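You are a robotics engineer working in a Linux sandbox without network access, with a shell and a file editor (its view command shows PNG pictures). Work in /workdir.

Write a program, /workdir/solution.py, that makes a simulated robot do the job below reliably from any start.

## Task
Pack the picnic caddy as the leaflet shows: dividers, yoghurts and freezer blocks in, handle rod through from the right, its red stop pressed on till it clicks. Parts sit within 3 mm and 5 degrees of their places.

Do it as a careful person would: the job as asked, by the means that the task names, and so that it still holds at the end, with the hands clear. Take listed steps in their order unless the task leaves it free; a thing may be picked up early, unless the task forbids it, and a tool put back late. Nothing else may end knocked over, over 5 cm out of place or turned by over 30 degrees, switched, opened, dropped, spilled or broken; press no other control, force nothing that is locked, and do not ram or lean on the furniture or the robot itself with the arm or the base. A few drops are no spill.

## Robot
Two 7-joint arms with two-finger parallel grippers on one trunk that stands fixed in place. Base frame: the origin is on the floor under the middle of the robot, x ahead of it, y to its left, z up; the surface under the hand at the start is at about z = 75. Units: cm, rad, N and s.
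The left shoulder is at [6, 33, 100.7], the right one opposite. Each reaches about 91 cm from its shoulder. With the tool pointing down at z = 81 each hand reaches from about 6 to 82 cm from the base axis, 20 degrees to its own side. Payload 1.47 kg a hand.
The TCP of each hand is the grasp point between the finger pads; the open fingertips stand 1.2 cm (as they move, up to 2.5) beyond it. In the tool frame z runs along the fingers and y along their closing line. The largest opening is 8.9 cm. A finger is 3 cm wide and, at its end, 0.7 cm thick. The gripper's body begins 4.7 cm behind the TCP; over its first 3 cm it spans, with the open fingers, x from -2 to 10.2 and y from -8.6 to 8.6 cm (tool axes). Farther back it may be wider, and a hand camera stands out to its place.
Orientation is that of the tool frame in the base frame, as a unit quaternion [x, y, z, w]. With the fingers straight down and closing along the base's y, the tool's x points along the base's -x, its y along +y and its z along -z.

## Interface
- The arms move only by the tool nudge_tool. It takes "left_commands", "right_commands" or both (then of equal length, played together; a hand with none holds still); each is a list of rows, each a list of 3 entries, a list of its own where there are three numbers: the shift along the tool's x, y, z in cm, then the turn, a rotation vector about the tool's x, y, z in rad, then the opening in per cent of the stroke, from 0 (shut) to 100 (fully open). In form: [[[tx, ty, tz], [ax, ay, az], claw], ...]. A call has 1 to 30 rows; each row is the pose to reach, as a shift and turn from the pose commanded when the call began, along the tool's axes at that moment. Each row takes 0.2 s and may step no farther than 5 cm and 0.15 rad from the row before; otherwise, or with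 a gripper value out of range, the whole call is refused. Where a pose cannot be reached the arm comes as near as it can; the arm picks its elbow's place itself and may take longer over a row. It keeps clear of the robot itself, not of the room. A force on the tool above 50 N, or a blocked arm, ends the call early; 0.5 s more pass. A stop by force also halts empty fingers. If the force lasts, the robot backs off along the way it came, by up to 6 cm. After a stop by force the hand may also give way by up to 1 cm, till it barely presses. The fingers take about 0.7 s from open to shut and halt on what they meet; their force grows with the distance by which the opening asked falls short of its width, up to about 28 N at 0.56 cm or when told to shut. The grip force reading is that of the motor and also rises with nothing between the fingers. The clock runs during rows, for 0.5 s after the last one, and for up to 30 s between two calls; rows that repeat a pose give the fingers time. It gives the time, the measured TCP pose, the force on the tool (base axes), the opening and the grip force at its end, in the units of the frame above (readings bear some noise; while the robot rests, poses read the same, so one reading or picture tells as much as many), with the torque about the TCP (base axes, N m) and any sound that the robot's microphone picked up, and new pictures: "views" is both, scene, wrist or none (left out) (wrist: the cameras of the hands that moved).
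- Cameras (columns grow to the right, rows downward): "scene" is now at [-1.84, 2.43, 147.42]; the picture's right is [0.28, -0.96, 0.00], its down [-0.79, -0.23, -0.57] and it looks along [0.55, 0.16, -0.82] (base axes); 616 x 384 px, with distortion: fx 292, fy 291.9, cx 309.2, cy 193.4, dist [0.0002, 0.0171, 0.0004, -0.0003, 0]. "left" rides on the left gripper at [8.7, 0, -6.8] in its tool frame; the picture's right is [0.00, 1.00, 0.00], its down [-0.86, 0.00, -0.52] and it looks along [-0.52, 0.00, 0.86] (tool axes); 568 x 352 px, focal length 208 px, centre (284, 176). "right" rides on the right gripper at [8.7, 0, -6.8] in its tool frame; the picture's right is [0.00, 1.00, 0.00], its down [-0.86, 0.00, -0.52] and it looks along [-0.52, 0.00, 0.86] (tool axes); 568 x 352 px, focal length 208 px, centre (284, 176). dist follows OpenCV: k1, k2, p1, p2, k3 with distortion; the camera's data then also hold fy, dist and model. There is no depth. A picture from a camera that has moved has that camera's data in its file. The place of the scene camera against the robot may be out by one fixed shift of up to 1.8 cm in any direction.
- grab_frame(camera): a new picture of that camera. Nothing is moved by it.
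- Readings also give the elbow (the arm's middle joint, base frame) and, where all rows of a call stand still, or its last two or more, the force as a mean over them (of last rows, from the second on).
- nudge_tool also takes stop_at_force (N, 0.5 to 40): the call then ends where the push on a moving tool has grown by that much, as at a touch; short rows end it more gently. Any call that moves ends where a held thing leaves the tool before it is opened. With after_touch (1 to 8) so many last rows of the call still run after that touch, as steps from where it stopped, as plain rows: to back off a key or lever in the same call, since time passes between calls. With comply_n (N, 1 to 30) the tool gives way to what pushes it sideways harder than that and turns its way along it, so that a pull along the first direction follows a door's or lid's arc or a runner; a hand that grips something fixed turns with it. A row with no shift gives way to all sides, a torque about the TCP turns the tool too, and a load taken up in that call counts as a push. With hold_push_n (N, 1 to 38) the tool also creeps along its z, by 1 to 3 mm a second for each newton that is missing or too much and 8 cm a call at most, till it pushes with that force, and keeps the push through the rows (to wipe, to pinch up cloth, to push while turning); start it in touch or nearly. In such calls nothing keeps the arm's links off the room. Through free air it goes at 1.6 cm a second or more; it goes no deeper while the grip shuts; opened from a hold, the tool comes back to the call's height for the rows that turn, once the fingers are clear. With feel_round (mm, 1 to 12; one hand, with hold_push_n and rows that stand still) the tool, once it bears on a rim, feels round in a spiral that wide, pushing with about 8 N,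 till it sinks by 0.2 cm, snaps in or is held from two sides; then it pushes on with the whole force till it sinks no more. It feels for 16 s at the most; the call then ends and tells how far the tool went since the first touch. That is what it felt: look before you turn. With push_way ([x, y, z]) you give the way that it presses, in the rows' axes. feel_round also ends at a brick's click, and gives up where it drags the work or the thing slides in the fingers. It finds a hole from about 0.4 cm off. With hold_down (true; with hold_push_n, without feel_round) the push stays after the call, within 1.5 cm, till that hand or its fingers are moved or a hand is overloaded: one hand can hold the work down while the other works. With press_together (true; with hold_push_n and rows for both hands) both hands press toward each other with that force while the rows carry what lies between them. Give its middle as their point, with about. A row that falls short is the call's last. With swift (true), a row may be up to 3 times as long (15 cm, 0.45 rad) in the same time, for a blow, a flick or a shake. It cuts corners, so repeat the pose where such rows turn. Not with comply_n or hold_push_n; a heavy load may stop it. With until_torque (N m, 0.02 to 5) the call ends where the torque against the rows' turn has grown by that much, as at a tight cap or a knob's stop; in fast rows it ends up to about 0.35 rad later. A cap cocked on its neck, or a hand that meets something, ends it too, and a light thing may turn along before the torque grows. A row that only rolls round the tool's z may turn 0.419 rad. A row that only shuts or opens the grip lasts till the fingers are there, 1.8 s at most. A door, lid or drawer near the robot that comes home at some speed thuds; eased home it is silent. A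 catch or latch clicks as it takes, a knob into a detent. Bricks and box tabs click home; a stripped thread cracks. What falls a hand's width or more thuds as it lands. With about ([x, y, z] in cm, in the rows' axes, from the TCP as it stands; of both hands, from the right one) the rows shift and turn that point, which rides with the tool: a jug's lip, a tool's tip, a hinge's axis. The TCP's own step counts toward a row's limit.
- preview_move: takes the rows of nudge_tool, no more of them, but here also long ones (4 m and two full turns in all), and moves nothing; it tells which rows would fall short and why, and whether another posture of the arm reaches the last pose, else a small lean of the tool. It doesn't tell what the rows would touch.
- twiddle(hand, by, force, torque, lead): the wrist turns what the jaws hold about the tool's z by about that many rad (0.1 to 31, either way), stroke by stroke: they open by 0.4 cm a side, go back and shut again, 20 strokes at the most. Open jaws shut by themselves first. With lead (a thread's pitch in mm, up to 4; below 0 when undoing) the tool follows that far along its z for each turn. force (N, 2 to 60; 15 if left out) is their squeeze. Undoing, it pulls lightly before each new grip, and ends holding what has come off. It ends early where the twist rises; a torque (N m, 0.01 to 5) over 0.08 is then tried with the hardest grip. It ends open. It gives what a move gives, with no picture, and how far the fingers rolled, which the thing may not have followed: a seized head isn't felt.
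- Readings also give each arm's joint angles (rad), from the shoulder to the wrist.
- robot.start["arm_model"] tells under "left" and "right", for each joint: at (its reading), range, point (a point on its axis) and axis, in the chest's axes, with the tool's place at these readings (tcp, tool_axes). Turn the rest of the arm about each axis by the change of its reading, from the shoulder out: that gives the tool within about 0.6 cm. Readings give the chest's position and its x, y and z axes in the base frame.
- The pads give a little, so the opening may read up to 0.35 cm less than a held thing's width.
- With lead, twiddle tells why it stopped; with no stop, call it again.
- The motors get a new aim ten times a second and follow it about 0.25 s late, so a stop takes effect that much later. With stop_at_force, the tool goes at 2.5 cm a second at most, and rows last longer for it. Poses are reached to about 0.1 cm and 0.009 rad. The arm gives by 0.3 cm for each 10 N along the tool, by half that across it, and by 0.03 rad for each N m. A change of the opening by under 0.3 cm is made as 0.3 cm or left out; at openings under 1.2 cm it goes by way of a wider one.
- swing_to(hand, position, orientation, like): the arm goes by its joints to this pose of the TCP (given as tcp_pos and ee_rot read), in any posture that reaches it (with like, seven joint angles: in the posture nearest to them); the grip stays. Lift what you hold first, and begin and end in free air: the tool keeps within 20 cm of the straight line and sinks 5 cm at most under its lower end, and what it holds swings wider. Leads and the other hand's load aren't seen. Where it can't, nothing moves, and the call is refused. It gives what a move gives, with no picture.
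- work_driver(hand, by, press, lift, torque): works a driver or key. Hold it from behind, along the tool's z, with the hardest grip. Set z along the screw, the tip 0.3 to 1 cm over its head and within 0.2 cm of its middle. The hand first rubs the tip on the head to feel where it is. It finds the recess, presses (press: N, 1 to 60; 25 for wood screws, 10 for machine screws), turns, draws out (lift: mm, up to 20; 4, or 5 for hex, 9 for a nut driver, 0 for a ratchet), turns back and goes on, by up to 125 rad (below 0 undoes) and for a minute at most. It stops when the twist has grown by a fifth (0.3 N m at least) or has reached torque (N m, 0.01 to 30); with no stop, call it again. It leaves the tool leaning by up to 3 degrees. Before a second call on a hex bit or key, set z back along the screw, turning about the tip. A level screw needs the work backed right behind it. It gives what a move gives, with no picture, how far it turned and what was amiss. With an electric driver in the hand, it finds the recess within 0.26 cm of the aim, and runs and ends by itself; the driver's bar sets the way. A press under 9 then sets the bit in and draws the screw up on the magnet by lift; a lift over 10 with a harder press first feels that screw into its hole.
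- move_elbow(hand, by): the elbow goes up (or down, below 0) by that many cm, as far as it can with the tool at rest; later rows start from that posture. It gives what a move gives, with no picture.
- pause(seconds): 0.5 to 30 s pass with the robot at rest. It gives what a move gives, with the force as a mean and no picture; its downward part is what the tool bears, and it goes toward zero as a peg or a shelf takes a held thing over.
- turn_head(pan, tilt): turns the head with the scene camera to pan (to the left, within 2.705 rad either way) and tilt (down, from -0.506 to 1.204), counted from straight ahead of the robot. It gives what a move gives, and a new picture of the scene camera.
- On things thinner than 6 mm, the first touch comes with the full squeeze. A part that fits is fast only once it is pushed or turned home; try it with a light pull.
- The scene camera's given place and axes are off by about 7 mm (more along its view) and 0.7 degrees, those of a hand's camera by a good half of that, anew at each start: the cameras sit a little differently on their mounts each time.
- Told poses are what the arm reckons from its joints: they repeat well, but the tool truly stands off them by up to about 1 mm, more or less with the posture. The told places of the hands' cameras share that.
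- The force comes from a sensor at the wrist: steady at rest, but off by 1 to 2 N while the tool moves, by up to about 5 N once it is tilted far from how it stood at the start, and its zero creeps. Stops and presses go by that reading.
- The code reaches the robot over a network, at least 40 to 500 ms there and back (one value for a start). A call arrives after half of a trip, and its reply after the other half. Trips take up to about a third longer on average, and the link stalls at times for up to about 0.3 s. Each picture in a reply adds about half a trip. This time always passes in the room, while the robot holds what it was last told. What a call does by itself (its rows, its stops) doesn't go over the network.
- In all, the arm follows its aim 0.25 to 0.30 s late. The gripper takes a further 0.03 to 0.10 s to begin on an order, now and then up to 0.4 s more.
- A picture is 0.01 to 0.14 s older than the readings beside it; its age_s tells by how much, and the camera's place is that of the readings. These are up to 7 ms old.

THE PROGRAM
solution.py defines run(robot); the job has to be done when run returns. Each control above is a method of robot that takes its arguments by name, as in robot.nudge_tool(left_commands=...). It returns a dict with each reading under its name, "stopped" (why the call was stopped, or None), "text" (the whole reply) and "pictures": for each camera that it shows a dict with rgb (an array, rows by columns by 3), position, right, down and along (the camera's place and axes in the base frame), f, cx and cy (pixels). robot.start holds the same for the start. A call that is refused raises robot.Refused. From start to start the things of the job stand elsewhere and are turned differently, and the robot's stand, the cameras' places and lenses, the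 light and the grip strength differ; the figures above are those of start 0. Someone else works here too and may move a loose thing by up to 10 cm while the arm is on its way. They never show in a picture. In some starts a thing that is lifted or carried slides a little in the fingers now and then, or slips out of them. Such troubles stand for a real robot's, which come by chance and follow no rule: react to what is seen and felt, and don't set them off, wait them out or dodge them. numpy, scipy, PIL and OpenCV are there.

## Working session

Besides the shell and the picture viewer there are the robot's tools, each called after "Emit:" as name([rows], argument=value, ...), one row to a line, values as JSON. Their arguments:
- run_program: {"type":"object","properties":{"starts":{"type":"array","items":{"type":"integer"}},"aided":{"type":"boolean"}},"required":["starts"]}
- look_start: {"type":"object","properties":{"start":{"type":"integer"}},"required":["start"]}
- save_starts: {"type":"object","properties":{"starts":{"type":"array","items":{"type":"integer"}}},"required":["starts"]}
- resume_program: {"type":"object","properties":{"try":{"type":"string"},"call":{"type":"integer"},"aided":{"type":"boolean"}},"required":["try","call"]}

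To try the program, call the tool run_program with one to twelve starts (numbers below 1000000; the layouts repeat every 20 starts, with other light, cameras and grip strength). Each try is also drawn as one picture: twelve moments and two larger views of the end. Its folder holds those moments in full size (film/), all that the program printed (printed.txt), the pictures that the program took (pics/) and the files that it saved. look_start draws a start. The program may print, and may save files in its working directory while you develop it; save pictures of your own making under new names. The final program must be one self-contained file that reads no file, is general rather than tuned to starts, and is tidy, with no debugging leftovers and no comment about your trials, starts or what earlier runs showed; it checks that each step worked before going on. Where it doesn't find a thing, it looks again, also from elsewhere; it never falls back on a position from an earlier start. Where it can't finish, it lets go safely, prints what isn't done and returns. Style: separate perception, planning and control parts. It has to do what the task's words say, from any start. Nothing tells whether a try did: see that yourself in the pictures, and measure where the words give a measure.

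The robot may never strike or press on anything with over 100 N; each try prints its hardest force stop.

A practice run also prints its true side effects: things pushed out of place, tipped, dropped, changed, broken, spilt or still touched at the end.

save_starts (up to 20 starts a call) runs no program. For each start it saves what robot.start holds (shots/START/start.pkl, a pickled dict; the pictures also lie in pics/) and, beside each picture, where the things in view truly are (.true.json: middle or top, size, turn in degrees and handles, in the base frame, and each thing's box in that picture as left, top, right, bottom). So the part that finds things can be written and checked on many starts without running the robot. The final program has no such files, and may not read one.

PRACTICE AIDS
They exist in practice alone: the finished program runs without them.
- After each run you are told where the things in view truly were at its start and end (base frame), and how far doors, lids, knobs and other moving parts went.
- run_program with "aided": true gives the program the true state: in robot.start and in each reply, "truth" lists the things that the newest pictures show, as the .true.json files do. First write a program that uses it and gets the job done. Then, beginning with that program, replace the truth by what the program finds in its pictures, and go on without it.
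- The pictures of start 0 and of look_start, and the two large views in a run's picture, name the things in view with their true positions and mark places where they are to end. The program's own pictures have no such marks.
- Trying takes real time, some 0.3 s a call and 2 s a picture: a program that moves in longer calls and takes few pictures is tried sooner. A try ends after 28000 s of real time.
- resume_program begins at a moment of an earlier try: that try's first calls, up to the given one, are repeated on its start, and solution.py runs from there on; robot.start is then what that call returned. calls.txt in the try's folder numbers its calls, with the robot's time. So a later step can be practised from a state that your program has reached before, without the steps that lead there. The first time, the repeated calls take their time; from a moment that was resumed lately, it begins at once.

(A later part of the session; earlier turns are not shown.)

```bash
cd /workdir; cat src/f_arms.py src/g_pilot.py
```

```text
# ======================================================================================
# Control: the arms
# ======================================================================================

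class Arms:
    """Moves the hands to poses in the base frame and keeps the latest readings."""

    def __init__(self, robot):
        self.robot, self.state = robot, robot.start
        self.asked = self.openings
        self.clicked = False

    @property
    def tools(self):
        return {hand: pose(self.state[f'{hand}_tcp_pos'], Rotation.from_quat(self.state[f'{hand}_ee_rot']).as_matrix())
                for hand in HANDS}

    @property
    def openings(self):
        return {hand: float(self.state[f'{hand}_opening']) for hand in HANDS}

    @property
    def elbows(self):
        return {hand: np.array(self.state[f'{hand}_elbow'], float) for hand in HANDS}

    def note(self, reply):
        self.state = reply
        self.clicked |= any(word in str(reply.get('heard')) for word in ('snap', 'click'))
        return reply['stopped']

    def rows(self, hand, steps):
        claw = float(np.clip(100 * self.asked[hand] / FULL_OPENING, 0, 100))
        return {f'{hand}_commands': [[step[:3, 3].tolist(), rotvec(step).tolist(), claw] for step in steps]}

    def send(self, hand, steps, **options):
        """One call, with poses relative to the commanded one; tells why it was stopped, if so."""
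        return self.note(self.robot.nudge_tool(**self.rows(hand, steps), **options))

    def advance_both(self, way):
        """Shift both hands by this much along their own x axes, away from their cameras."""
        steps = [shift(x=-part) for part in np.linspace(0, way, 4 + int(abs(way) / 0.3))[1:]]
        return self.note(self.robot.nudge_tool(**self.rows('left', steps), **self.rows('right', steps)))

    def follow(self, hand, poses, **options):
        origin = self.tools[hand]
        poses = line(origin, poses[0], 4.5)[:-1] + poses
        while poses:
            count = 1
            while count < min(30, len(poses)) and gap(origin, poses[count])[1] < 165:
                count += 1
            stopped = self.send(hand, [inverse(origin) @ frame for frame in poses[:count]], **options)
            if stopped:
                return stopped
            origin, poses = poses[count - 1], poses[count:]
        return None

    def go(self, hand, goal, step=2.0):
        """Move in a straight line through free air."""
        self.arrive(hand, goal, self.follow(hand, line(self.tools[hand], goal, step) + [goal]))

    def land(self, hand, goal):
        """Go down to a pose, ready to stop at anything that has been put in the way."""
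        if np.greater(gap(self.tools[hand], goal), (0.3, 1)).any():
            self.arrive(hand, goal, self.follow(hand, line(self.tools[hand], goal, 1.0) + [goal], stop_at_force=10))

    def arrive(self, hand, goal, stopped, slack=1):
        distance, angle = gap(self.tools[hand], goal)
        if stopped or distance > slack or angle > 4 * slack:
            raise Trouble(f'the {hand} hand fell short by {distance:.1f} cm ({stopped or "out of reach"})')

    def feel(self, hand, goal, force, step=0.15):
        """Move in a straight line till the push has grown by the force; tells whether it did."""
        held = self.holds(hand)
        stopped = self.follow(hand, line(self.tools[hand], goal, step), stop_at_force=force)
        if held and not self.holds(hand) or stopped and 'force' not in stopped:
            raise Trouble(f'the {hand} hand was stopped ({stopped})')
        return bool(stopped)

    def holds(self, hand):
        return self.openings[hand] - self.asked[hand] > 0.12

    def grip(self, hand, opening):
        """Ask for an opening; gives the one that the fingers came to."""
        self.asked[hand] = opening
        self.send(hand, [np.eye(4)] * 2)
        return self.openings[hand]

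    def force(self, hand):
        return np.array(self.state[f'{hand}_wrist_force'], float)

    def turning(self, hand, goal):
        """Roughly the change of yaw toward a pose that keeps the last joint within its range."""
        return SIDES[hand] * (posture(hand, goal)[2] - np.degrees(self.state[f'{hand}_joint angles'][6]))

    def limbs(self, hand):
        return limbs(hand, self.tools[hand], self.openings[hand], self.elbows[hand])

    def raise_elbow(self, hand):
        """The elbow strays as the hand moves and turns; bring it back on top, away from the room."""
        wanted, elbow = posture(hand, self.tools[hand])[1], self.elbows[hand]
        if np.linalg.norm(elbow - wanted) > 10 and elbow[2] < wanted[2] - 1:
            self.note(self.robot.move_elbow(hand=hand, by=float(wanted[2] - elbow[2] + 1)))

    def wound_up(self, hand):
        """Whether the shoulder has turned nearly to its end, as it may when the elbow passes over it."""
        return abs(self.state[f'{hand}_joint angles'][0]) > (2.8 if self.holds(hand) else 2.3)

    def unwind(self, hand):
        """Turn the shoulder back, with the hand in open air."""
        position, orientation, angles = (self.state[f'{hand}_{key}'] for key in ('tcp_pos', 'ee_rot', 'joint angles'))
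        like = [-float(np.radians(bearing(hand, position))), 0.0, 0.0, *angles[3:]]
        self.note(self.robot.swing_to(hand=hand, position=position, orientation=orientation, like=like))

    def travel(self, hand, poses):
        """Follow a long path through free air, minding the elbow on the way."""
        while poses:
            start = self.tools[hand]
            count = next((i for i, frame in enumerate(poses[:-6]) if gap(start, frame)[1] > 95), len(poses))
            self.arrive(hand, poses[count - 1], self.follow(hand, poses[:count]), 3)
            self.raise_elbow(hand)
            poses = poses[count:]


# ======================================================================================
# Control: moving over the table, looking and handling
# ======================================================================================

class Pilot(Arms):
    """Moves the hands and what they hold over the table, and keeps the table's state up to date."""

    def __init__(self, robot, table):
        super().__init__(robot)
        self.table = table

    def view(self, camera, pictures):
        return View(camera, pictures[camera], self.table.mounts[camera], self.tools, self.openings, self.elbows)

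    def look(self, *cameras):
        return [self.view(camera, self.robot.grab_frame(camera=camera)['pictures']) for camera in cameras]

    def glance(self, pan):
        """Turn the head, and look down at the table."""
        self.note(self.robot.turn_head(pan=pan, tilt=0.96))
        return self.look('scene')

    def extent(self, hand):
        return extent(hand, self.tools, self.openings[hand], self.table.bodies)

    def above(self, hand, goal):
        """The lowest pose over a goal that is clear of everything."""
        return Skyline(self.table.obstacles()).over(goal, self.extent(hand))

    def rise(self, hand):
        goal = self.above(hand, self.tools[hand])
        if gap(goal, self.tools[hand])[0] > 0.3:
            self.go(hand, goal)

    def nearness(self, hand, tool):
        """The cost of a pose for how little room it leaves the other arm."""
        return max(0.0, 5 - gap_between(limbs(hand, tool, self.openings[hand]), self.limbs(OTHER[hand]))) / 3

    def crowded(self, hand, poses):
        """Whether a path would bring the arm, or what it holds, too near the other arm."""
        part, others, frames = self.table.held_by(hand), self.limbs(OTHER[hand]), [self.tools[hand], *poses]
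        series = [[gap_between(limbs(hand, frame, self.openings[hand]), others) for frame in frames]]
        if part:
            series.append([gap_between(as_balls(apply(frame @ part.pose, part.shape.skeleton)), others)
                           for frame in frames])
        return any(min(gaps) < min(0.5, gaps[0] - 0.3) for gaps in series)

    def route(self, hand, goal):
        """The straightest path to a spot over a pose that keeps clear of the other arm, if there is any.

        If the arm reaches high enough, it also clears a caddy that has been moved since it was last seen.
        """
        table, start, points = self.table, self.tools[hand], self.extent(hand)
        away = unit(((start + goal) / 2 - self.tools[OTHER[hand]])[:3, 3] * [1, 1, 0])
        for leeway in ([Body('leeway', table.caddy.pose)], []):
            skyline = Skyline(table.obstacles() + leeway)
            top = skyline.over(goal, points)
            for bulge in (0, 5, 10) if table.held_by(OTHER[hand]) else (0,):
                poses = flight(start, top, self.turning(hand, goal), points, skyline, bulge * away)
                reached = not leeway or max(stretch(hand, frame) for frame in poses) < LONGEST_STRETCH
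                if reached and not self.crowded(hand, poses + line(top, goal, 3)):
                    return poses
            if reached:
                break
        return None

    def cross(self, hand, goal, make_way):
        """Go to a spot over a pose; the other hand makes way if it is free."""
        poses = self.route(hand, goal)
        for aside in (0, 9, 18):
            if not poses and make_way and not self.table.held_by(OTHER[hand]):
                self.park(OTHER[hand], aside, False)
                poses = self.route(hand, goal)
        if not poses:
            raise Trouble('the arms are in each other\'s way')
        self.travel(hand, poses)
        self.check_hold(hand)

    def fly(self, hand, goal, make_way=True):
        """Go to a pose over the top of everything."""
        if self.wound_up(hand):
            self.cross(hand, parking_pose(self.table, hand, 0), make_way)
            self.unwind(hand)
        self.cross(hand, goal, make_way)
        self.land(hand, goal)
        self.check_hold(hand)

    def park(self, hand, aside=0, make_way=True):
        """Bring a hand up and out to its own side, or by so much farther."""
        goal = parking_pose(self.table, hand, aside)
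        if ((goal - self.tools[hand])[:3, 3] * [-(aside > 0), SIDES[hand], 1]).max() > 3:
            self.fly(hand, goal, make_way)

    def watch(self, hand, eye, target):
        """Bring a hand's camera to an eye point and aim it at a target, both in the caddy's frame."""
        options = [(cost + effort(hand, tool, 0) + self.nearness(hand, tool), tool)
                   for cost, tool in outlooks(*apply(self.table.caddy.pose, [eye, target]))]
        tool = cheapest(options, lambda tool: 0 if self.route(hand, tool) else 0.5)[1]
        if gap(self.tools[hand], tool)[0] > 1.5:
            self.fly(hand, tool)

    def circle(self, hand, first, last, variation=0):
        """Four views in four directions, from over a line of spots; variations look from higher up and askew."""
        stations = list(zip((50, 140, 230, 310), (12, 0, 12, 0), np.linspace(first, last, 4)))
        views = []
        for roll, pitch, (x, y, _) in stations[::1 if self.state[f'{hand}_joint angles'][6] < 0 else -1]:
            spot = (max(x, 42), y, TABLE_TOP + 24 + 6 * (variation % 2))
            yaw = bearing(hand, spot) + SIDES[hand] * (roll + 15 * (variation % 3) * np.sign(180 - roll))
            self.fly(hand, self.above(hand, within_reach(hand, pointing(spot, yaw, pitch))))
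            views += self.look(hand)
        return views

    def check_hold(self, hand):
        part = self.table.held_by(hand)
        if part and not self.holds(hand):
            raise Trouble(f'the {part.kind} slipped out of the {hand} hand')

    def squeeze(self, hand, kind, expected):
        """Grip a part, a yoghurt no harder than it needs; tells whether it is there with about that width."""
        for opening in (expected - np.array([0.33, 0.63, 0.93]) if 'yoghurt' in kind else [0]):
            if self.grip(hand, opening) - opening > 0.17:
                return -0.6 < self.openings[hand] - expected < 0.4
        return False

    def close_on(self, way, out):
        """With the hand open before a part: go round it, from the given side, and grip it.

        Where the fingertips have to go low, they feel for the floor first.
        """
        hand, part, grip, opening = way
        goal, expected = part.at(self.tools) @ grip, width(part.kind, grip)
        self.go(hand, moved(goal, (overreach(way, self.tools, out) + 0.7) * out))
        growth = fingertip(expected) - fingertip(opening)
        low = apply(goal, fingertip(expected) * Z)[2] < floor_under(goal, self.table.trays) + 0.25
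        if self.feel(hand, moved(goal, -(growth + 0.5) * low * out), *((4, 0.1) if low else (7, 0.4))):
            if (self.tools[hand] - goal)[:3, 3] @ out > 0.35:
                raise Trouble(f'the fingers met something on their way to the {part.kind}')
            self.go(hand, moved(self.tools[hand], (growth + 0.08) * out))
        if not self.squeeze(hand, part.kind, expected):
            self.grip(hand, opening)
            raise Trouble(f'the {part.kind} is not between the fingers')
        frame = inverse(self.tools[hand]) @ part.at(self.tools)
        part.pose, part.carrier = moved(frame, -(frame @ grip)[1, 3] * Y), hand

    def pick(self, way, lift=2.5):
        hand, part, grip, opening = way
        out = upward(part.at() @ grip)
        self.rise(hand)
        self.grip(hand, opening)
        self.fly(hand, moved(part.at() @ grip, (overreach(way, self.tools, out) + 1.8) * out))
        self.table.track(self.look(hand), *filter(None, [part.carrier, part]))
        part.origin = part.at()
        try:
            self.close_on(way, out)
        except Trouble:
            part.doubts += 1
            self.table.failed_grips.append(part.origin @ grip)
            raise
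        self.go(hand, moved(self.tools[hand], lift * Z), 0.8)
        self.check_hold(hand)

    def draw(self, hand, touch, stroke):
        """Set the shut fingers lightly on whatever is at a pose, and draw it along."""
        self.park(OTHER[hand])
        self.grip(hand, 0)
        self.fly(hand, moved(touch, 2 * Z))
        if self.feel(hand, moved(touch, -1.2 * Z), 3, 0.1):
            self.follow(hand, line(self.tools[hand], moved(self.tools[hand], stroke), 0.4),
                        hold_push_n=4, push_way=(-touch[2, :3]).tolist(), stop_at_force=12)
        self.go(hand, moved(self.tools[hand], 3 * Z), 0.5)

    def take_over(self, part, hand, grip, distance=1.3):
        """Take a part that the other hand holds, after a look from a distance; that hand lets go and draws back."""
        giver, way = part.carrier, Way(hand, part, grip, width(part.kind, grip) + 1.9)
        goal = part.at(self.tools) @ grip
        self.grip(hand, way.opening)
        self.fly(hand, goal @ shift(z=-overreach(way, self.tools, -goal[:3, 2]) - distance))
        self.table.track(self.look(*HANDS), part)
        self.close_on(way, -goal[:3, 2])
        self.grip(giver, self.openings[giver] + 1.9)
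        self.go(giver, self.tools[giver] @ shift(z=-4 if part.kind == 'rod' else -6))

    def let_go(self, part, opening=None, away=None):
        hand, grip = part.carrier, inverse(part.pose)
        way = Way(hand, part, grip, opening or release_opening(part.kind, grip))
        self.table.rest(part, part.at(self.tools))
        self.grip(hand, way.opening)
        self.go(hand, moved(self.tools[hand], (overreach(way, self.tools, Z) + 1.8) * Z if away is None else away), 1.0)

    def holding(self, part, place):
        """The tool pose that has a held part at a pose in the caddy's frame."""
        return self.table.caddy.pose @ place @ inverse(part.pose)

    def located(self, part):
        return inverse(self.table.caddy.pose) @ part.at(self.tools)

    def align(self, part, place, across, tolerance, tries):
        """Bring a held part to a pose in the caddy's frame by eye, minding two of the caddy's axes."""
        corners = box(*zip(part.shape.low, part.shape.high))
        self.raise_elbow(part.carrier)
        for _ in range(tries):
            self.table.track(self.look(*HANDS), self.table.caddy, part)
            error = np.abs(apply(self.located(part), corners) - apply(place, corners))
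            if error[:, across].max() < tolerance and error.max() < 0.3:
                return
            self.go(part.carrier, self.holding(part, place), 1.0)

    def set_down(self, part, frame):
        """Lower a held part onto whatever bears it at a pose in the base frame."""
        hand, goal = part.carrier, frame @ inverse(part.pose)
        self.go(hand, moved(goal, (self.tools[hand][2, 3] - goal[2, 3]) * Z), 1.0)
        early = self.tools[hand][2, 3] > goal[2, 3] + 1.3 and self.feel(hand, moved(goal, 1.0 * Z), 5, 0.5)
        if not early:
            self.feel(hand, moved(goal, -1.0 * Z), 4, 0.12)
        if self.tools[hand][2, 3] - goal[2, 3] > 2.0:
            raise Trouble(f'the {part.kind} met something on its way down')
        part.pose = inverse(self.tools[hand]) @ frame

    def put_down(self, part, frame):
        """Carry a held part to a pose; one that is in doubt may have swung down in the fingers, and goes high."""
        hand, sag = part.carrier, 0.0
        if part.doubts:
            sag = 0.8 * np.abs(apply(part.pose, part.shape.skeleton)[:, 0]).max()
            self.go(hand, raised(hand, self.tools[hand], sag))
        self.fly(hand, raised(hand, self.above(hand, frame @ inverse(part.pose)), sag))
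        self.set_down(part, frame)
        self.let_go(part)
```

```bash
cd /workdir; cat src/h_job.py
```

```text
# ======================================================================================
# The job
# ======================================================================================

ATTEMPTS = 8
LEVEL, ACROSS_THE_ROD = [0, 1], [1, 2]
GOOD_FIT, FAIR_FIT = 0.65, 0.85


def succeeds(name, action):
    """Carry out an action; if anything goes wrong, say what."""
    try:
        action()
    except Exception as trouble:
        print(f'{name}: {trouble}')
        return False
    return True


class Job:
    """The leaflet's steps. Each can be taken up again from whatever state the table is in."""

    def __init__(self, robot):
        self.table = Table()
        self.pilot = Pilot(robot, self.table)
        self.vain_looks, self.clearings, self.disturbed = 0, 0, False

    def steps(self):
        """Each step's name, its action, and whether it can be made up for when the packing is checked."""
        return ([('find the kit', self.survey, False), ('turn the label to the front', self.square_caddy, False)]
                + [(f'put in the {kind}', partial(self.put_divider, kind, place), False) for kind, place in DIVIDERS]
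                + [(f'put in the {kind}', partial(self.put_item, kind, place), True) for kind, place in ITEMS]
                + [('put in all yoghurts and freezer blocks', self.inspect, False),
                   ('thread the rod', self.put_rod, False), ('press the stop on', self.put_stop, False),
                   ('check the result', self.check, False)])

    def do(self):
        """Take the steps in order; gives the names of those that aren't done."""
        steps = self.steps()
        while steps and (self.attempt(*steps[0][:2]) or steps[0][2]):
            steps.pop(0)
        self.finish()
        return ([name for name, _, _ in steps]
                or [f'seat the {kind}' for kind, place in PLACES if not self.table.seated(kind, place, 1)])

    def attempt(self, name, step):
        self.clearings = 0
        for _ in range(ATTEMPTS):
            if succeeds(name, step):
                return True
            succeeds('recover', self.recover)
        return False

    def survey(self):
        pilot, table = self.pilot, self.table
        views = pilot.look('scene', *HANDS)
        if self.vain_looks % 3 == 0:
            for view in views:
                balance_white(view)
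        for pan in (0.6, -0.6, 0.1) if self.vain_looks else ():
            views += pilot.glance(pan)
        self.vain_looks += 1
        table.sketch(views)
        views = []
        for hand, tray, shares in (('right', 1, (0.0, 0.3)), ('left', 0, (0.15, 0.65))):
            spot = table.trays[tray].pose[:3, 3]
            spots = [spot + share * (table.caddy.pose[:3, 3] - spot) for share in shares]
            views += pilot.circle(hand, *spots, self.vain_looks - 1)
            pilot.park(hand)
        table.calibrate(views, *pilot.look('scene'))
        self.vain_looks = 0

    def recover(self):
        """After trouble: see what the hands still hold, raise them, and find whatever has moved."""
        pilot, table = self.pilot, self.table
        self.disturbed = True
        if not table.known:
            return
        for hand in HANDS:
            part = table.held_by(hand)
            if part is table.caddy:
                self.drop_off(hand)
            elif part and not pilot.holds(hand):
                table.forget(part, pilot.tools)
                pilot.grip(hand, release_opening(part.kind, inverse(part.pose)))
        for hand in HANDS:
            part = table.held_by(hand)
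            pilot.raise_elbow(hand)
            if not self.threaded(part):
                pilot.rise(hand)
                if part and part.doubts:
                    self.put_back(hand)
                    table.forget(part, None)
        table.review(pilot.look('scene', *HANDS))
        if not any(map(table.held_by, HANDS)):
            self.search()

    def threaded(self, part):
        """Whether a part is the rod, and sticks in the right gable."""
        if not part or part.kind != 'rod':
            return False
        hole = apply(inverse(self.pilot.located(part)), (GABLE_INSIDE + 0.3, 0, HOLE_HEIGHT))
        return np.hypot(*hole[:2]) < 0.8 and ROD_TIP - 0.3 < hole[2] < ROD_END

    def search(self):
        """Look for missing parts: first where they were last seen, then all over the table."""
        pilot, table = self.pilot, self.table
        spots = table.clues + [body.pose[:3, 3] for body in (table.caddy, *table.trays) if self.vain_looks < 3]
        table.clues = []
        for spot in spots:
            if table.missing():
                hand = nearer_hand(spot)
                views = pilot.circle(hand, spot, spot, self.vain_looks)
                table.review(views)
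                table.add_packed(views)
                table.add_missing(views, fallen=True)
        table.clues = table.clues if table.missing() else []
        self.vain_looks = self.vain_looks + 1 if table.missing() else 0

    def square_caddy(self):
        pilot, table, caddy = self.pilot, self.table, self.table.caddy
        if stands_square(table):
            return
        goal = square_place(table)
        cost, way, poses = plan_turn(table, goal, 2.8)
        if cost > 2 * TOO_HARD:
            raise Trouble('no hand can turn the caddy')
        self.put_back(way.hand)
        pilot.park(OTHER[way.hand])
        pilot.pick(way, 2.8)
        pilot.travel(way.hand, thinned([pilot.tools[way.hand]] + [frame @ way.grip for frame in poses], 2.0))
        pilot.set_down(caddy, goal)
        table.rest(caddy, goal)
        pilot.grip(way.hand, way.opening)
        pilot.rise(way.hand)
        views = pilot.look(way.hand, 'scene')
        table.track(views, caddy)
        table.read_label(views)
        if not stands_square(table):
            raise Trouble('the caddy does not face the front')

    def spare(self, kind):
        if not self.table.spare(kind):
            self.search()
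        if not self.table.spare(kind):
            raise Trouble(f'no {kind} was found')
        return self.table.spare(kind)

    def in_hand(self, kind):
        """The part of a kind that is held already, if any; anything else, or in doubt, is put back."""
        for hand in HANDS:
            part = self.table.held_by(hand)
            if part and (part.kind != kind or part.doubts):
                self.put_back(hand)
        return next(filter(holder, self.table.of_kind(kind)), None)

    def take(self, cost, way, what, lift=2.5):
        """Pick a part up; the other hand is parked first, unless it is already up there to watch it go in."""
        if cost > 2 * TOO_HARD:
            raise Trouble(f'there is no way to take the {what}')
        watched = 'divider' in what or what == 'stop'
        if not watched or self.pilot.tools[OTHER[way.hand]][2, 3] < TABLE_TOP + CADDY_HEIGHT + 3:
            self.pilot.park(OTHER[way.hand])
        self.pilot.pick(way, lift)
        return way.part

    def fetch(self, kind, place):
        """Get a part by its top into a hand that reaches its place; gives the part, and its pose in that place."""
        table, part = self.table, self.in_hand(kind)
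        if not part:
            cost, way = plan_fetch(table, self.spare(kind), place)
            if cost > TOO_HARD and 'divider' not in kind and way and stands(way.part.at()):
                self.set_aside(self.take(*plan_lift(table, [way.part], any_grips(kind)), kind))
                cost, way = plan_fetch(table, [way.part], place)
            elif way:
                self.make_room(way.part, cost)
            part = self.take(cost, way, kind)
        if part.pose[2, 2] > -0.7:
            self.hand_over(part, place)
        return part, plan_delivery(table, part.carrier, part, place, inverse(part.pose))[1]

    def take_with(self, part, choices):
        cost, way = plan_lift(self.table, [part], choices)
        self.make_room(part, cost)
        return self.take(cost, way, part.kind)

    def make_room(self, part, cost):
        """If the best grip on a part costs too much, set something aside or draw the part into the open."""
        if cost < AWKWARD + 2 * self.clearings:
            return
        (clearing, way), (drawing, stroke) = plan_clearing(self.table, part), plan_drawing(self.table, part)
        if min(clearing, drawing) < min(cost, TOO_HARD):
            self.clearings += 1
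            part.doubts += 1
            if clearing < max(drawing, AWKWARD):
                self.take(clearing, way, way.part.kind).doubts += 1
                self.set_aside(way.part)
            else:
                self.pilot.draw(*stroke)
            raise Trouble(f'room had to be made round the {part.kind}')

    def hand_over(self, part, place):
        """Pass a part that is held by its side to the other hand, which takes it by its top."""
        pilot, giver = self.pilot, part.carrier
        cost, frame, grip = plan_handover(self.table, part, place)
        if cost > TOO_HARD:
            self.set_aside(part)
            self.table.forget(part, None)
            raise Trouble(f'the {part.kind} has to be taken anew')
        pilot.park(OTHER[giver])
        pilot.fly(giver, pilot.above(giver, frame @ inverse(part.pose)))
        pilot.take_over(part, OTHER[giver], grip, 3.5)
        pilot.park(giver)

    def set_aside(self, part):
        cost, frame = plan_setting_aside(self.table, part)
        self.pilot.put_down(part, frame if cost < 2 * TOO_HARD else part.origin)

    def put_divider(self, kind, place):
        pilot, table = self.pilot, self.table
        if table.seated(kind, place, 1):
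            return
        if not table.packed():
            self.square_caddy()
        part, place = self.fetch(kind, place)
        hand, hover = part.carrier, shift(z=WALL_TOP - FLOOR_TOP + 0.35) @ place
        pilot.fly(hand, pilot.above(hand, pilot.holding(part, place @ turn(Z, 18 * (kind == 'long divider')))))
        x = place[0, 3] + 2.0 * SIDES[hand] * (kind == 'long divider')
        pilot.watch(OTHER[hand], (x + 19 * SIDES[hand], -19, 25), (x, 0, 6))
        table.track(pilot.look(*HANDS), table.caddy, part)
        # The long divider only just fits between the gables: it goes down askew and is turned square below.
        near = shift(z=0.9) @ hover @ turn(Z, 18 * (kind == 'long divider'))
        if pilot.feel(hand, pilot.holding(part, near), 6, 0.5):
            raise Trouble('it met something over the caddy')
        if kind == 'long divider':
            pilot.align(part, near, LEVEL, 0.15, 1)
            pilot.feel(hand, pilot.holding(part, hover), 6, 0.5)
        if not any(self.slide_in(part, hover @ change, place) for change in probing(kind)[:15]):
            part.doubts += 1
            raise Trouble('it does not go into its grooves')
        part.pose = inverse(pilot.tools[hand]) @ table.caddy.pose @ place
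        pilot.let_go(part)
        table.track(pilot.look(*HANDS), table.caddy, part)

    def slide_in(self, part, aim, place):
        """Lower a divider from a pose over its grooves; if it meets something, raise it again and tell so."""
        pilot, hand = self.pilot, part.carrier
        pilot.align(part, aim, LEVEL, 0.05, 3)
        top, floor = pilot.tools[hand], pilot.holding(part, place)[2, 3]
        bottom = moved(top, (floor - 0.4 - top[2, 3]) * Z)
        if not pilot.feel(hand, moved(top, -0.95 * Z), 3, 0.08):
            pilot.feel(hand, bottom, 5, 0.17)
        if 0.3 < pilot.tools[hand][2, 3] - floor < 2.0:
            pilot.feel(hand, bottom, 12, 0.12)
        if pilot.tools[hand][2, 3] - floor < 0.3:
            return True
        pilot.go(hand, top, 0.5)
        return False

    def put_item(self, kind, place):
        pilot, table = self.pilot, self.table
        if not table.seated(kind, place, 4):
            part, place = self.fetch(kind, place)
            hand, before = part.carrier, part.pose
            pilot.fly(hand, pilot.above(hand, pilot.holding(part, place)))
            if table.confirm(pilot.look(hand), table.caddy, part) or slide(part, before) > 0.3:
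                pilot.watch(OTHER[hand], place[:3, 3] + (19 * SIDES[hand], -19, 22), place[:3, 3] + 11 * Z)
                table.track(pilot.look(*HANDS), table.caddy, part)
            # Unless it has clearly slid, it was seen better before it was gripped.
            if slide(part, before) < 0.35:
                part.pose = before
            else:
                pilot.go(hand, pilot.above(hand, pilot.holding(part, place)))
            self.stand_in(part, place)
        while self.correct(kind, place):
            pass
        if not table.seated(kind, place, 4):
            raise Trouble('it does not stand in its compartment')

    def correct(self, kind, place):
        """Lift an item that is a little off its place and set it down again, a few times at most; tells if so."""
        table, part = self.table, self.table.seated(kind, place, 4)
        if not part or part.corrections > 2 or table.seated(kind, place, GOOD_FIT):
            return False
        part.corrections += 1
        place = min((place @ turn(Z, yaw) for yaw in spins(kind)), key=lambda option: gap(option, part.pose)[1])
        cost, way = plan_pick(table, [part], [table.caddy.pose @ place])
        if cost < TOO_HARD:
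            self.stand_in(self.take(cost, way, kind, 0.6), place)
        return cost < TOO_HARD

    def stand_in(self, part, place):
        pilot, hand = self.pilot, part.carrier
        pilot.set_down(part, self.table.caddy.pose @ place)
        pilot.let_go(part)
        self.table.track(pilot.look(hand), self.table.caddy, part)

    def look_over(self, hand, limit):
        """Look at the caddy from all sides; tells whether every item sits within a limit of misfit."""
        table, middle = self.table, self.table.caddy.pose[:3, 3]
        table.review(self.pilot.circle(hand, middle, middle), from_above=True)
        self.disturbed = False
        return all(table.seated(kind, place, limit) for kind, place in ITEMS)

    def check(self, limit=1):
        hand = nearer_hand(self.table.caddy.pose[:3, 3])
        self.pilot.park(OTHER[hand])
        return self.look_over(hand, limit)

    def inspect(self):
        """Put right whatever item is off its place; once the rod is in, the fingers have no room for that."""
        for limit in (GOOD_FIT, GOOD_FIT, FAIR_FIT):
            if self.check(limit):
                return
            for kind, place in ITEMS:
                self.put_item(kind, place)

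    def put_rod(self):
        """The right hand starts the rod; the left takes it on between the gables and brings it home."""
        pilot, table, caddy = self.pilot, self.table, self.table.caddy
        if table.seated('rod', ROD_HOME, 1.3):
            return
        rod = self.in_hand('rod') or (table.of_kind('rod') or self.spare('rod'))[0]
        if self.threaded(rod) and not holder(rod):
            choices = {'left': rod_grips('left', (ROD_TIP + 4.5, -6.5)), 'right': rod_grips('right', (5.5, 8, 10.3))}
            self.take(*plan_lift(table, [rod], choices), 'rod', 0)
        if not self.threaded(rod):
            self.fetch_rod(rod)
            if self.disturbed and not self.look_over('left', FAIR_FIT):
                self.put_back('right')
                self.inspect()
                rod = self.spare('rod')[0]
                self.fetch_rod(rod)
            pilot.watch('left', (11, -18, 28), (15, 0, 13))
            self.thread(rod, CADDY_HALF_LENGTH, CADDY_HALF_LENGTH - 3)
        if rod.carrier == 'right':
            pilot.align(rod, rod_place(self.tip(rod)), ACROSS_THE_ROD, 0.15, 1)
            onward = rod_place(CADDY_HALF_LENGTH + 2.7 + ROD_TIP - inverse(rod.pose)[2, 3])
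            grip = rod_grip('left', ROD_TIP + 4.5)
            pilot.fly('left', pilot.above('left', caddy.pose @ shift(-4, 0, 4) @ onward @ grip))
            pilot.feel('right', pilot.holding(rod, onward), 9, 0.5)
            pilot.take_over(rod, 'left', grip)
        pilot.watch('right', (12, -21, 24), (-5, 0, 12))
        self.thread(rod, -GABLE_INSIDE, ROD_HOME[0, 3] + ROD_TIP - 0.5)
        pilot.let_go(rod, WIDTHS['rod'] + 1.5)
        table.track(pilot.look(*HANDS), caddy, rod)
        if not table.seated('rod', ROD_HOME, 1.3):
            raise Trouble('it is not all the way in')

    def fetch_rod(self, rod):
        """Bring the rod before the right gable in the right hand, by way of the left one if need be.

        From then on, the place to put it back to is the empty right tray.
        """
        pilot, table = self.pilot, self.table
        if not holder(rod):
            choices = {'right': rod_grips('right', (5.5, 7.5, 10, 4)), 'left': rod_grips('left', (-4.5, -6.5, -9, -3))}
            choices['left'] = [(cost + 0.3, grip) for cost, grip in choices['left']]
            self.take_with(rod, choices)
        if rod.carrier == 'left':
            meeting = pose(meeting_point(table), table.caddy.pose @ turn(Y, 90))
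            pilot.fly('left', pilot.above('left', meeting @ inverse(rod.pose)))
            pilot.take_over(rod, 'right', rod_grip('right', ROD_NECK - 1.8))
        rod.origin = table.trays[1].pose @ shift(z=TRAY_FLOOR + 1.0) @ turn(Y, 90)
        pilot.fly('right', pilot.holding(rod, rod_place(CADDY_HALF_LENGTH + 3)))

    def tip(self, rod):
        return apply(self.pilot.located(rod), ROD_TIP * Z)[0]

    def thread(self, rod, face, end):
        """Bring the rod's tip through the hole in a gable's face, toward an end; both are given by their x."""
        pilot, hand = self.pilot, rod.carrier
        for _ in range(4):
            pilot.align(rod, rod_place(face + 0.6), ACROSS_THE_ROD, 0.1, 4)
            pilot.feel(hand, pilot.holding(rod, rod_place(end)), 5, 0.17)
            if self.tip(rod) < end + 0.9:
                return
            pilot.go(hand, pilot.holding(rod, rod_place(face + 0.6)), 0.5)
        raise Trouble('its tip does not go through the hole')

    def put_stop(self):
        """The left hand sets the stop on the rod's tip and presses it on; the right backs the rod."""
        pilot, table = self.pilot, self.table
        stop = table.seated('stop', STOP_HOME, 4) or self.fetch_stop()
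        if holder(stop):
            pilot.fly('left', pilot.holding(stop, stop_place(4)))
            pilot.watch('right', (-3, -20, 23), (-14, 0, 13))
            pilot.align(stop, stop_place(2.5), ACROSS_THE_ROD, 0.1, 3)
        self.bear_on('right', table.of_kind('rod')[0].pose[0, 3] + ROD_END)
        if holder(stop):
            self.start_stop(stop)
        self.bear_on('left', stop.shape.high[2] - stop.pose[0, 3])
        self.press()

    def fetch_stop(self):
        stop = self.in_hand('stop')
        if not stop:
            stop = self.take_with(self.spare('stop')[0], {'left': stop_grips()})
            stop.pose = spun(stop.pose, -Z)
        return stop

    def start_stop(self, stop):
        """Slide the stop over the rod's tip, up to its catch, and leave it there.

        Its distance from the hand that backs the rod tells whether it went on.
        """
        pilot, caddy = self.pilot, self.table.caddy
        self.table.track(pilot.look(*HANDS), caddy)
        before = pilot.holding(stop, stop_place(1.8))
        pilot.go('left', before, 1.0)
        met = pilot.feel('left', pilot.holding(stop, stop_place(-1.2)), 6, 0.12)
        span = (pilot.tools['right'] - stop.at(pilot.tools))[:3, 3] @ caddy.pose[:3, 0] - PAD_HALF_WIDTH
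        if not met or span > ROD_HOME[0, 3] + ROD_END - STOP_HOME[0, 3] + 0.62:
            pilot.go('left', before, 0.5)
            raise Trouble('it does not go onto the rod')
        pilot.let_go(stop, WIDTHS['stop'] + 1.5, -4 * caddy.pose[:3, 0] + 2 * Z)
        stop.pose = STOP_HOME

    def bear_on(self, hand, distance):
        """Set the side of the shut fingers against the end of the handle that is this far from the middle."""
        pilot, side = self.pilot, -SIDES[hand]
        spot = side * (distance + PAD_HALF_WIDTH), 0, HOLE_HEIGHT + 1.0
        touch = self.table.caddy.pose @ pointing(spot, 90 + 90 * side)
        pilot.grip(hand, 0)
        pilot.fly(hand, touch @ shift(1.5))
        if not pilot.feel(hand, touch @ shift(-0.8), 2.5, 0.1):
            raise Trouble(f'the {hand} hand does not meet the end of the handle')

    def press(self):
        """Press stop and rod together between the hands till the stop clicks."""
        pilot, way = self.pilot, 0.0
        pilot.clicked = False
        while not pilot.clicked and way < 3.5 and max(np.linalg.norm(pilot.force(hand)) for hand in HANDS) < 41:
            if pilot.advance_both(0.15):
                way = 0.0
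                break
            way += 0.15
        pilot.advance_both(-way - 1.2)
        if not pilot.clicked:
            raise Trouble('it did not click')

    def finish(self):
        """Put down whatever is still held, and take the hands away."""
        for action, hand in product((self.put_back, self.drop_off, self.withdraw), HANDS):
            succeeds('clear up', partial(action, hand))

    def put_back(self, hand):
        pilot, part = self.pilot, self.table.held_by(hand)
        if part and pilot.holds(hand) and not self.threaded(part):
            pilot.put_down(part, part.origin)

    def drop_off(self, hand):
        """Lower what could not be put back till something bears it, and let go."""
        pilot, part = self.pilot, self.table.held_by(hand)
        if part:
            if pilot.holds(hand):
                pilot.feel(hand, moved(pilot.tools[hand], (TABLE_TOP - pilot.tools[hand][2, 3]) * Z), 4, 0.3)
            pilot.let_go(part)

    def withdraw(self, hand):
        if self.table.caddy and not self.table.held_by(hand):
            self.pilot.park(hand)


def run(robot):
    undone = Job(robot).do()
    print('Not done: ' + '; '.join(undone) if undone else 'The caddy is packed.')
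```

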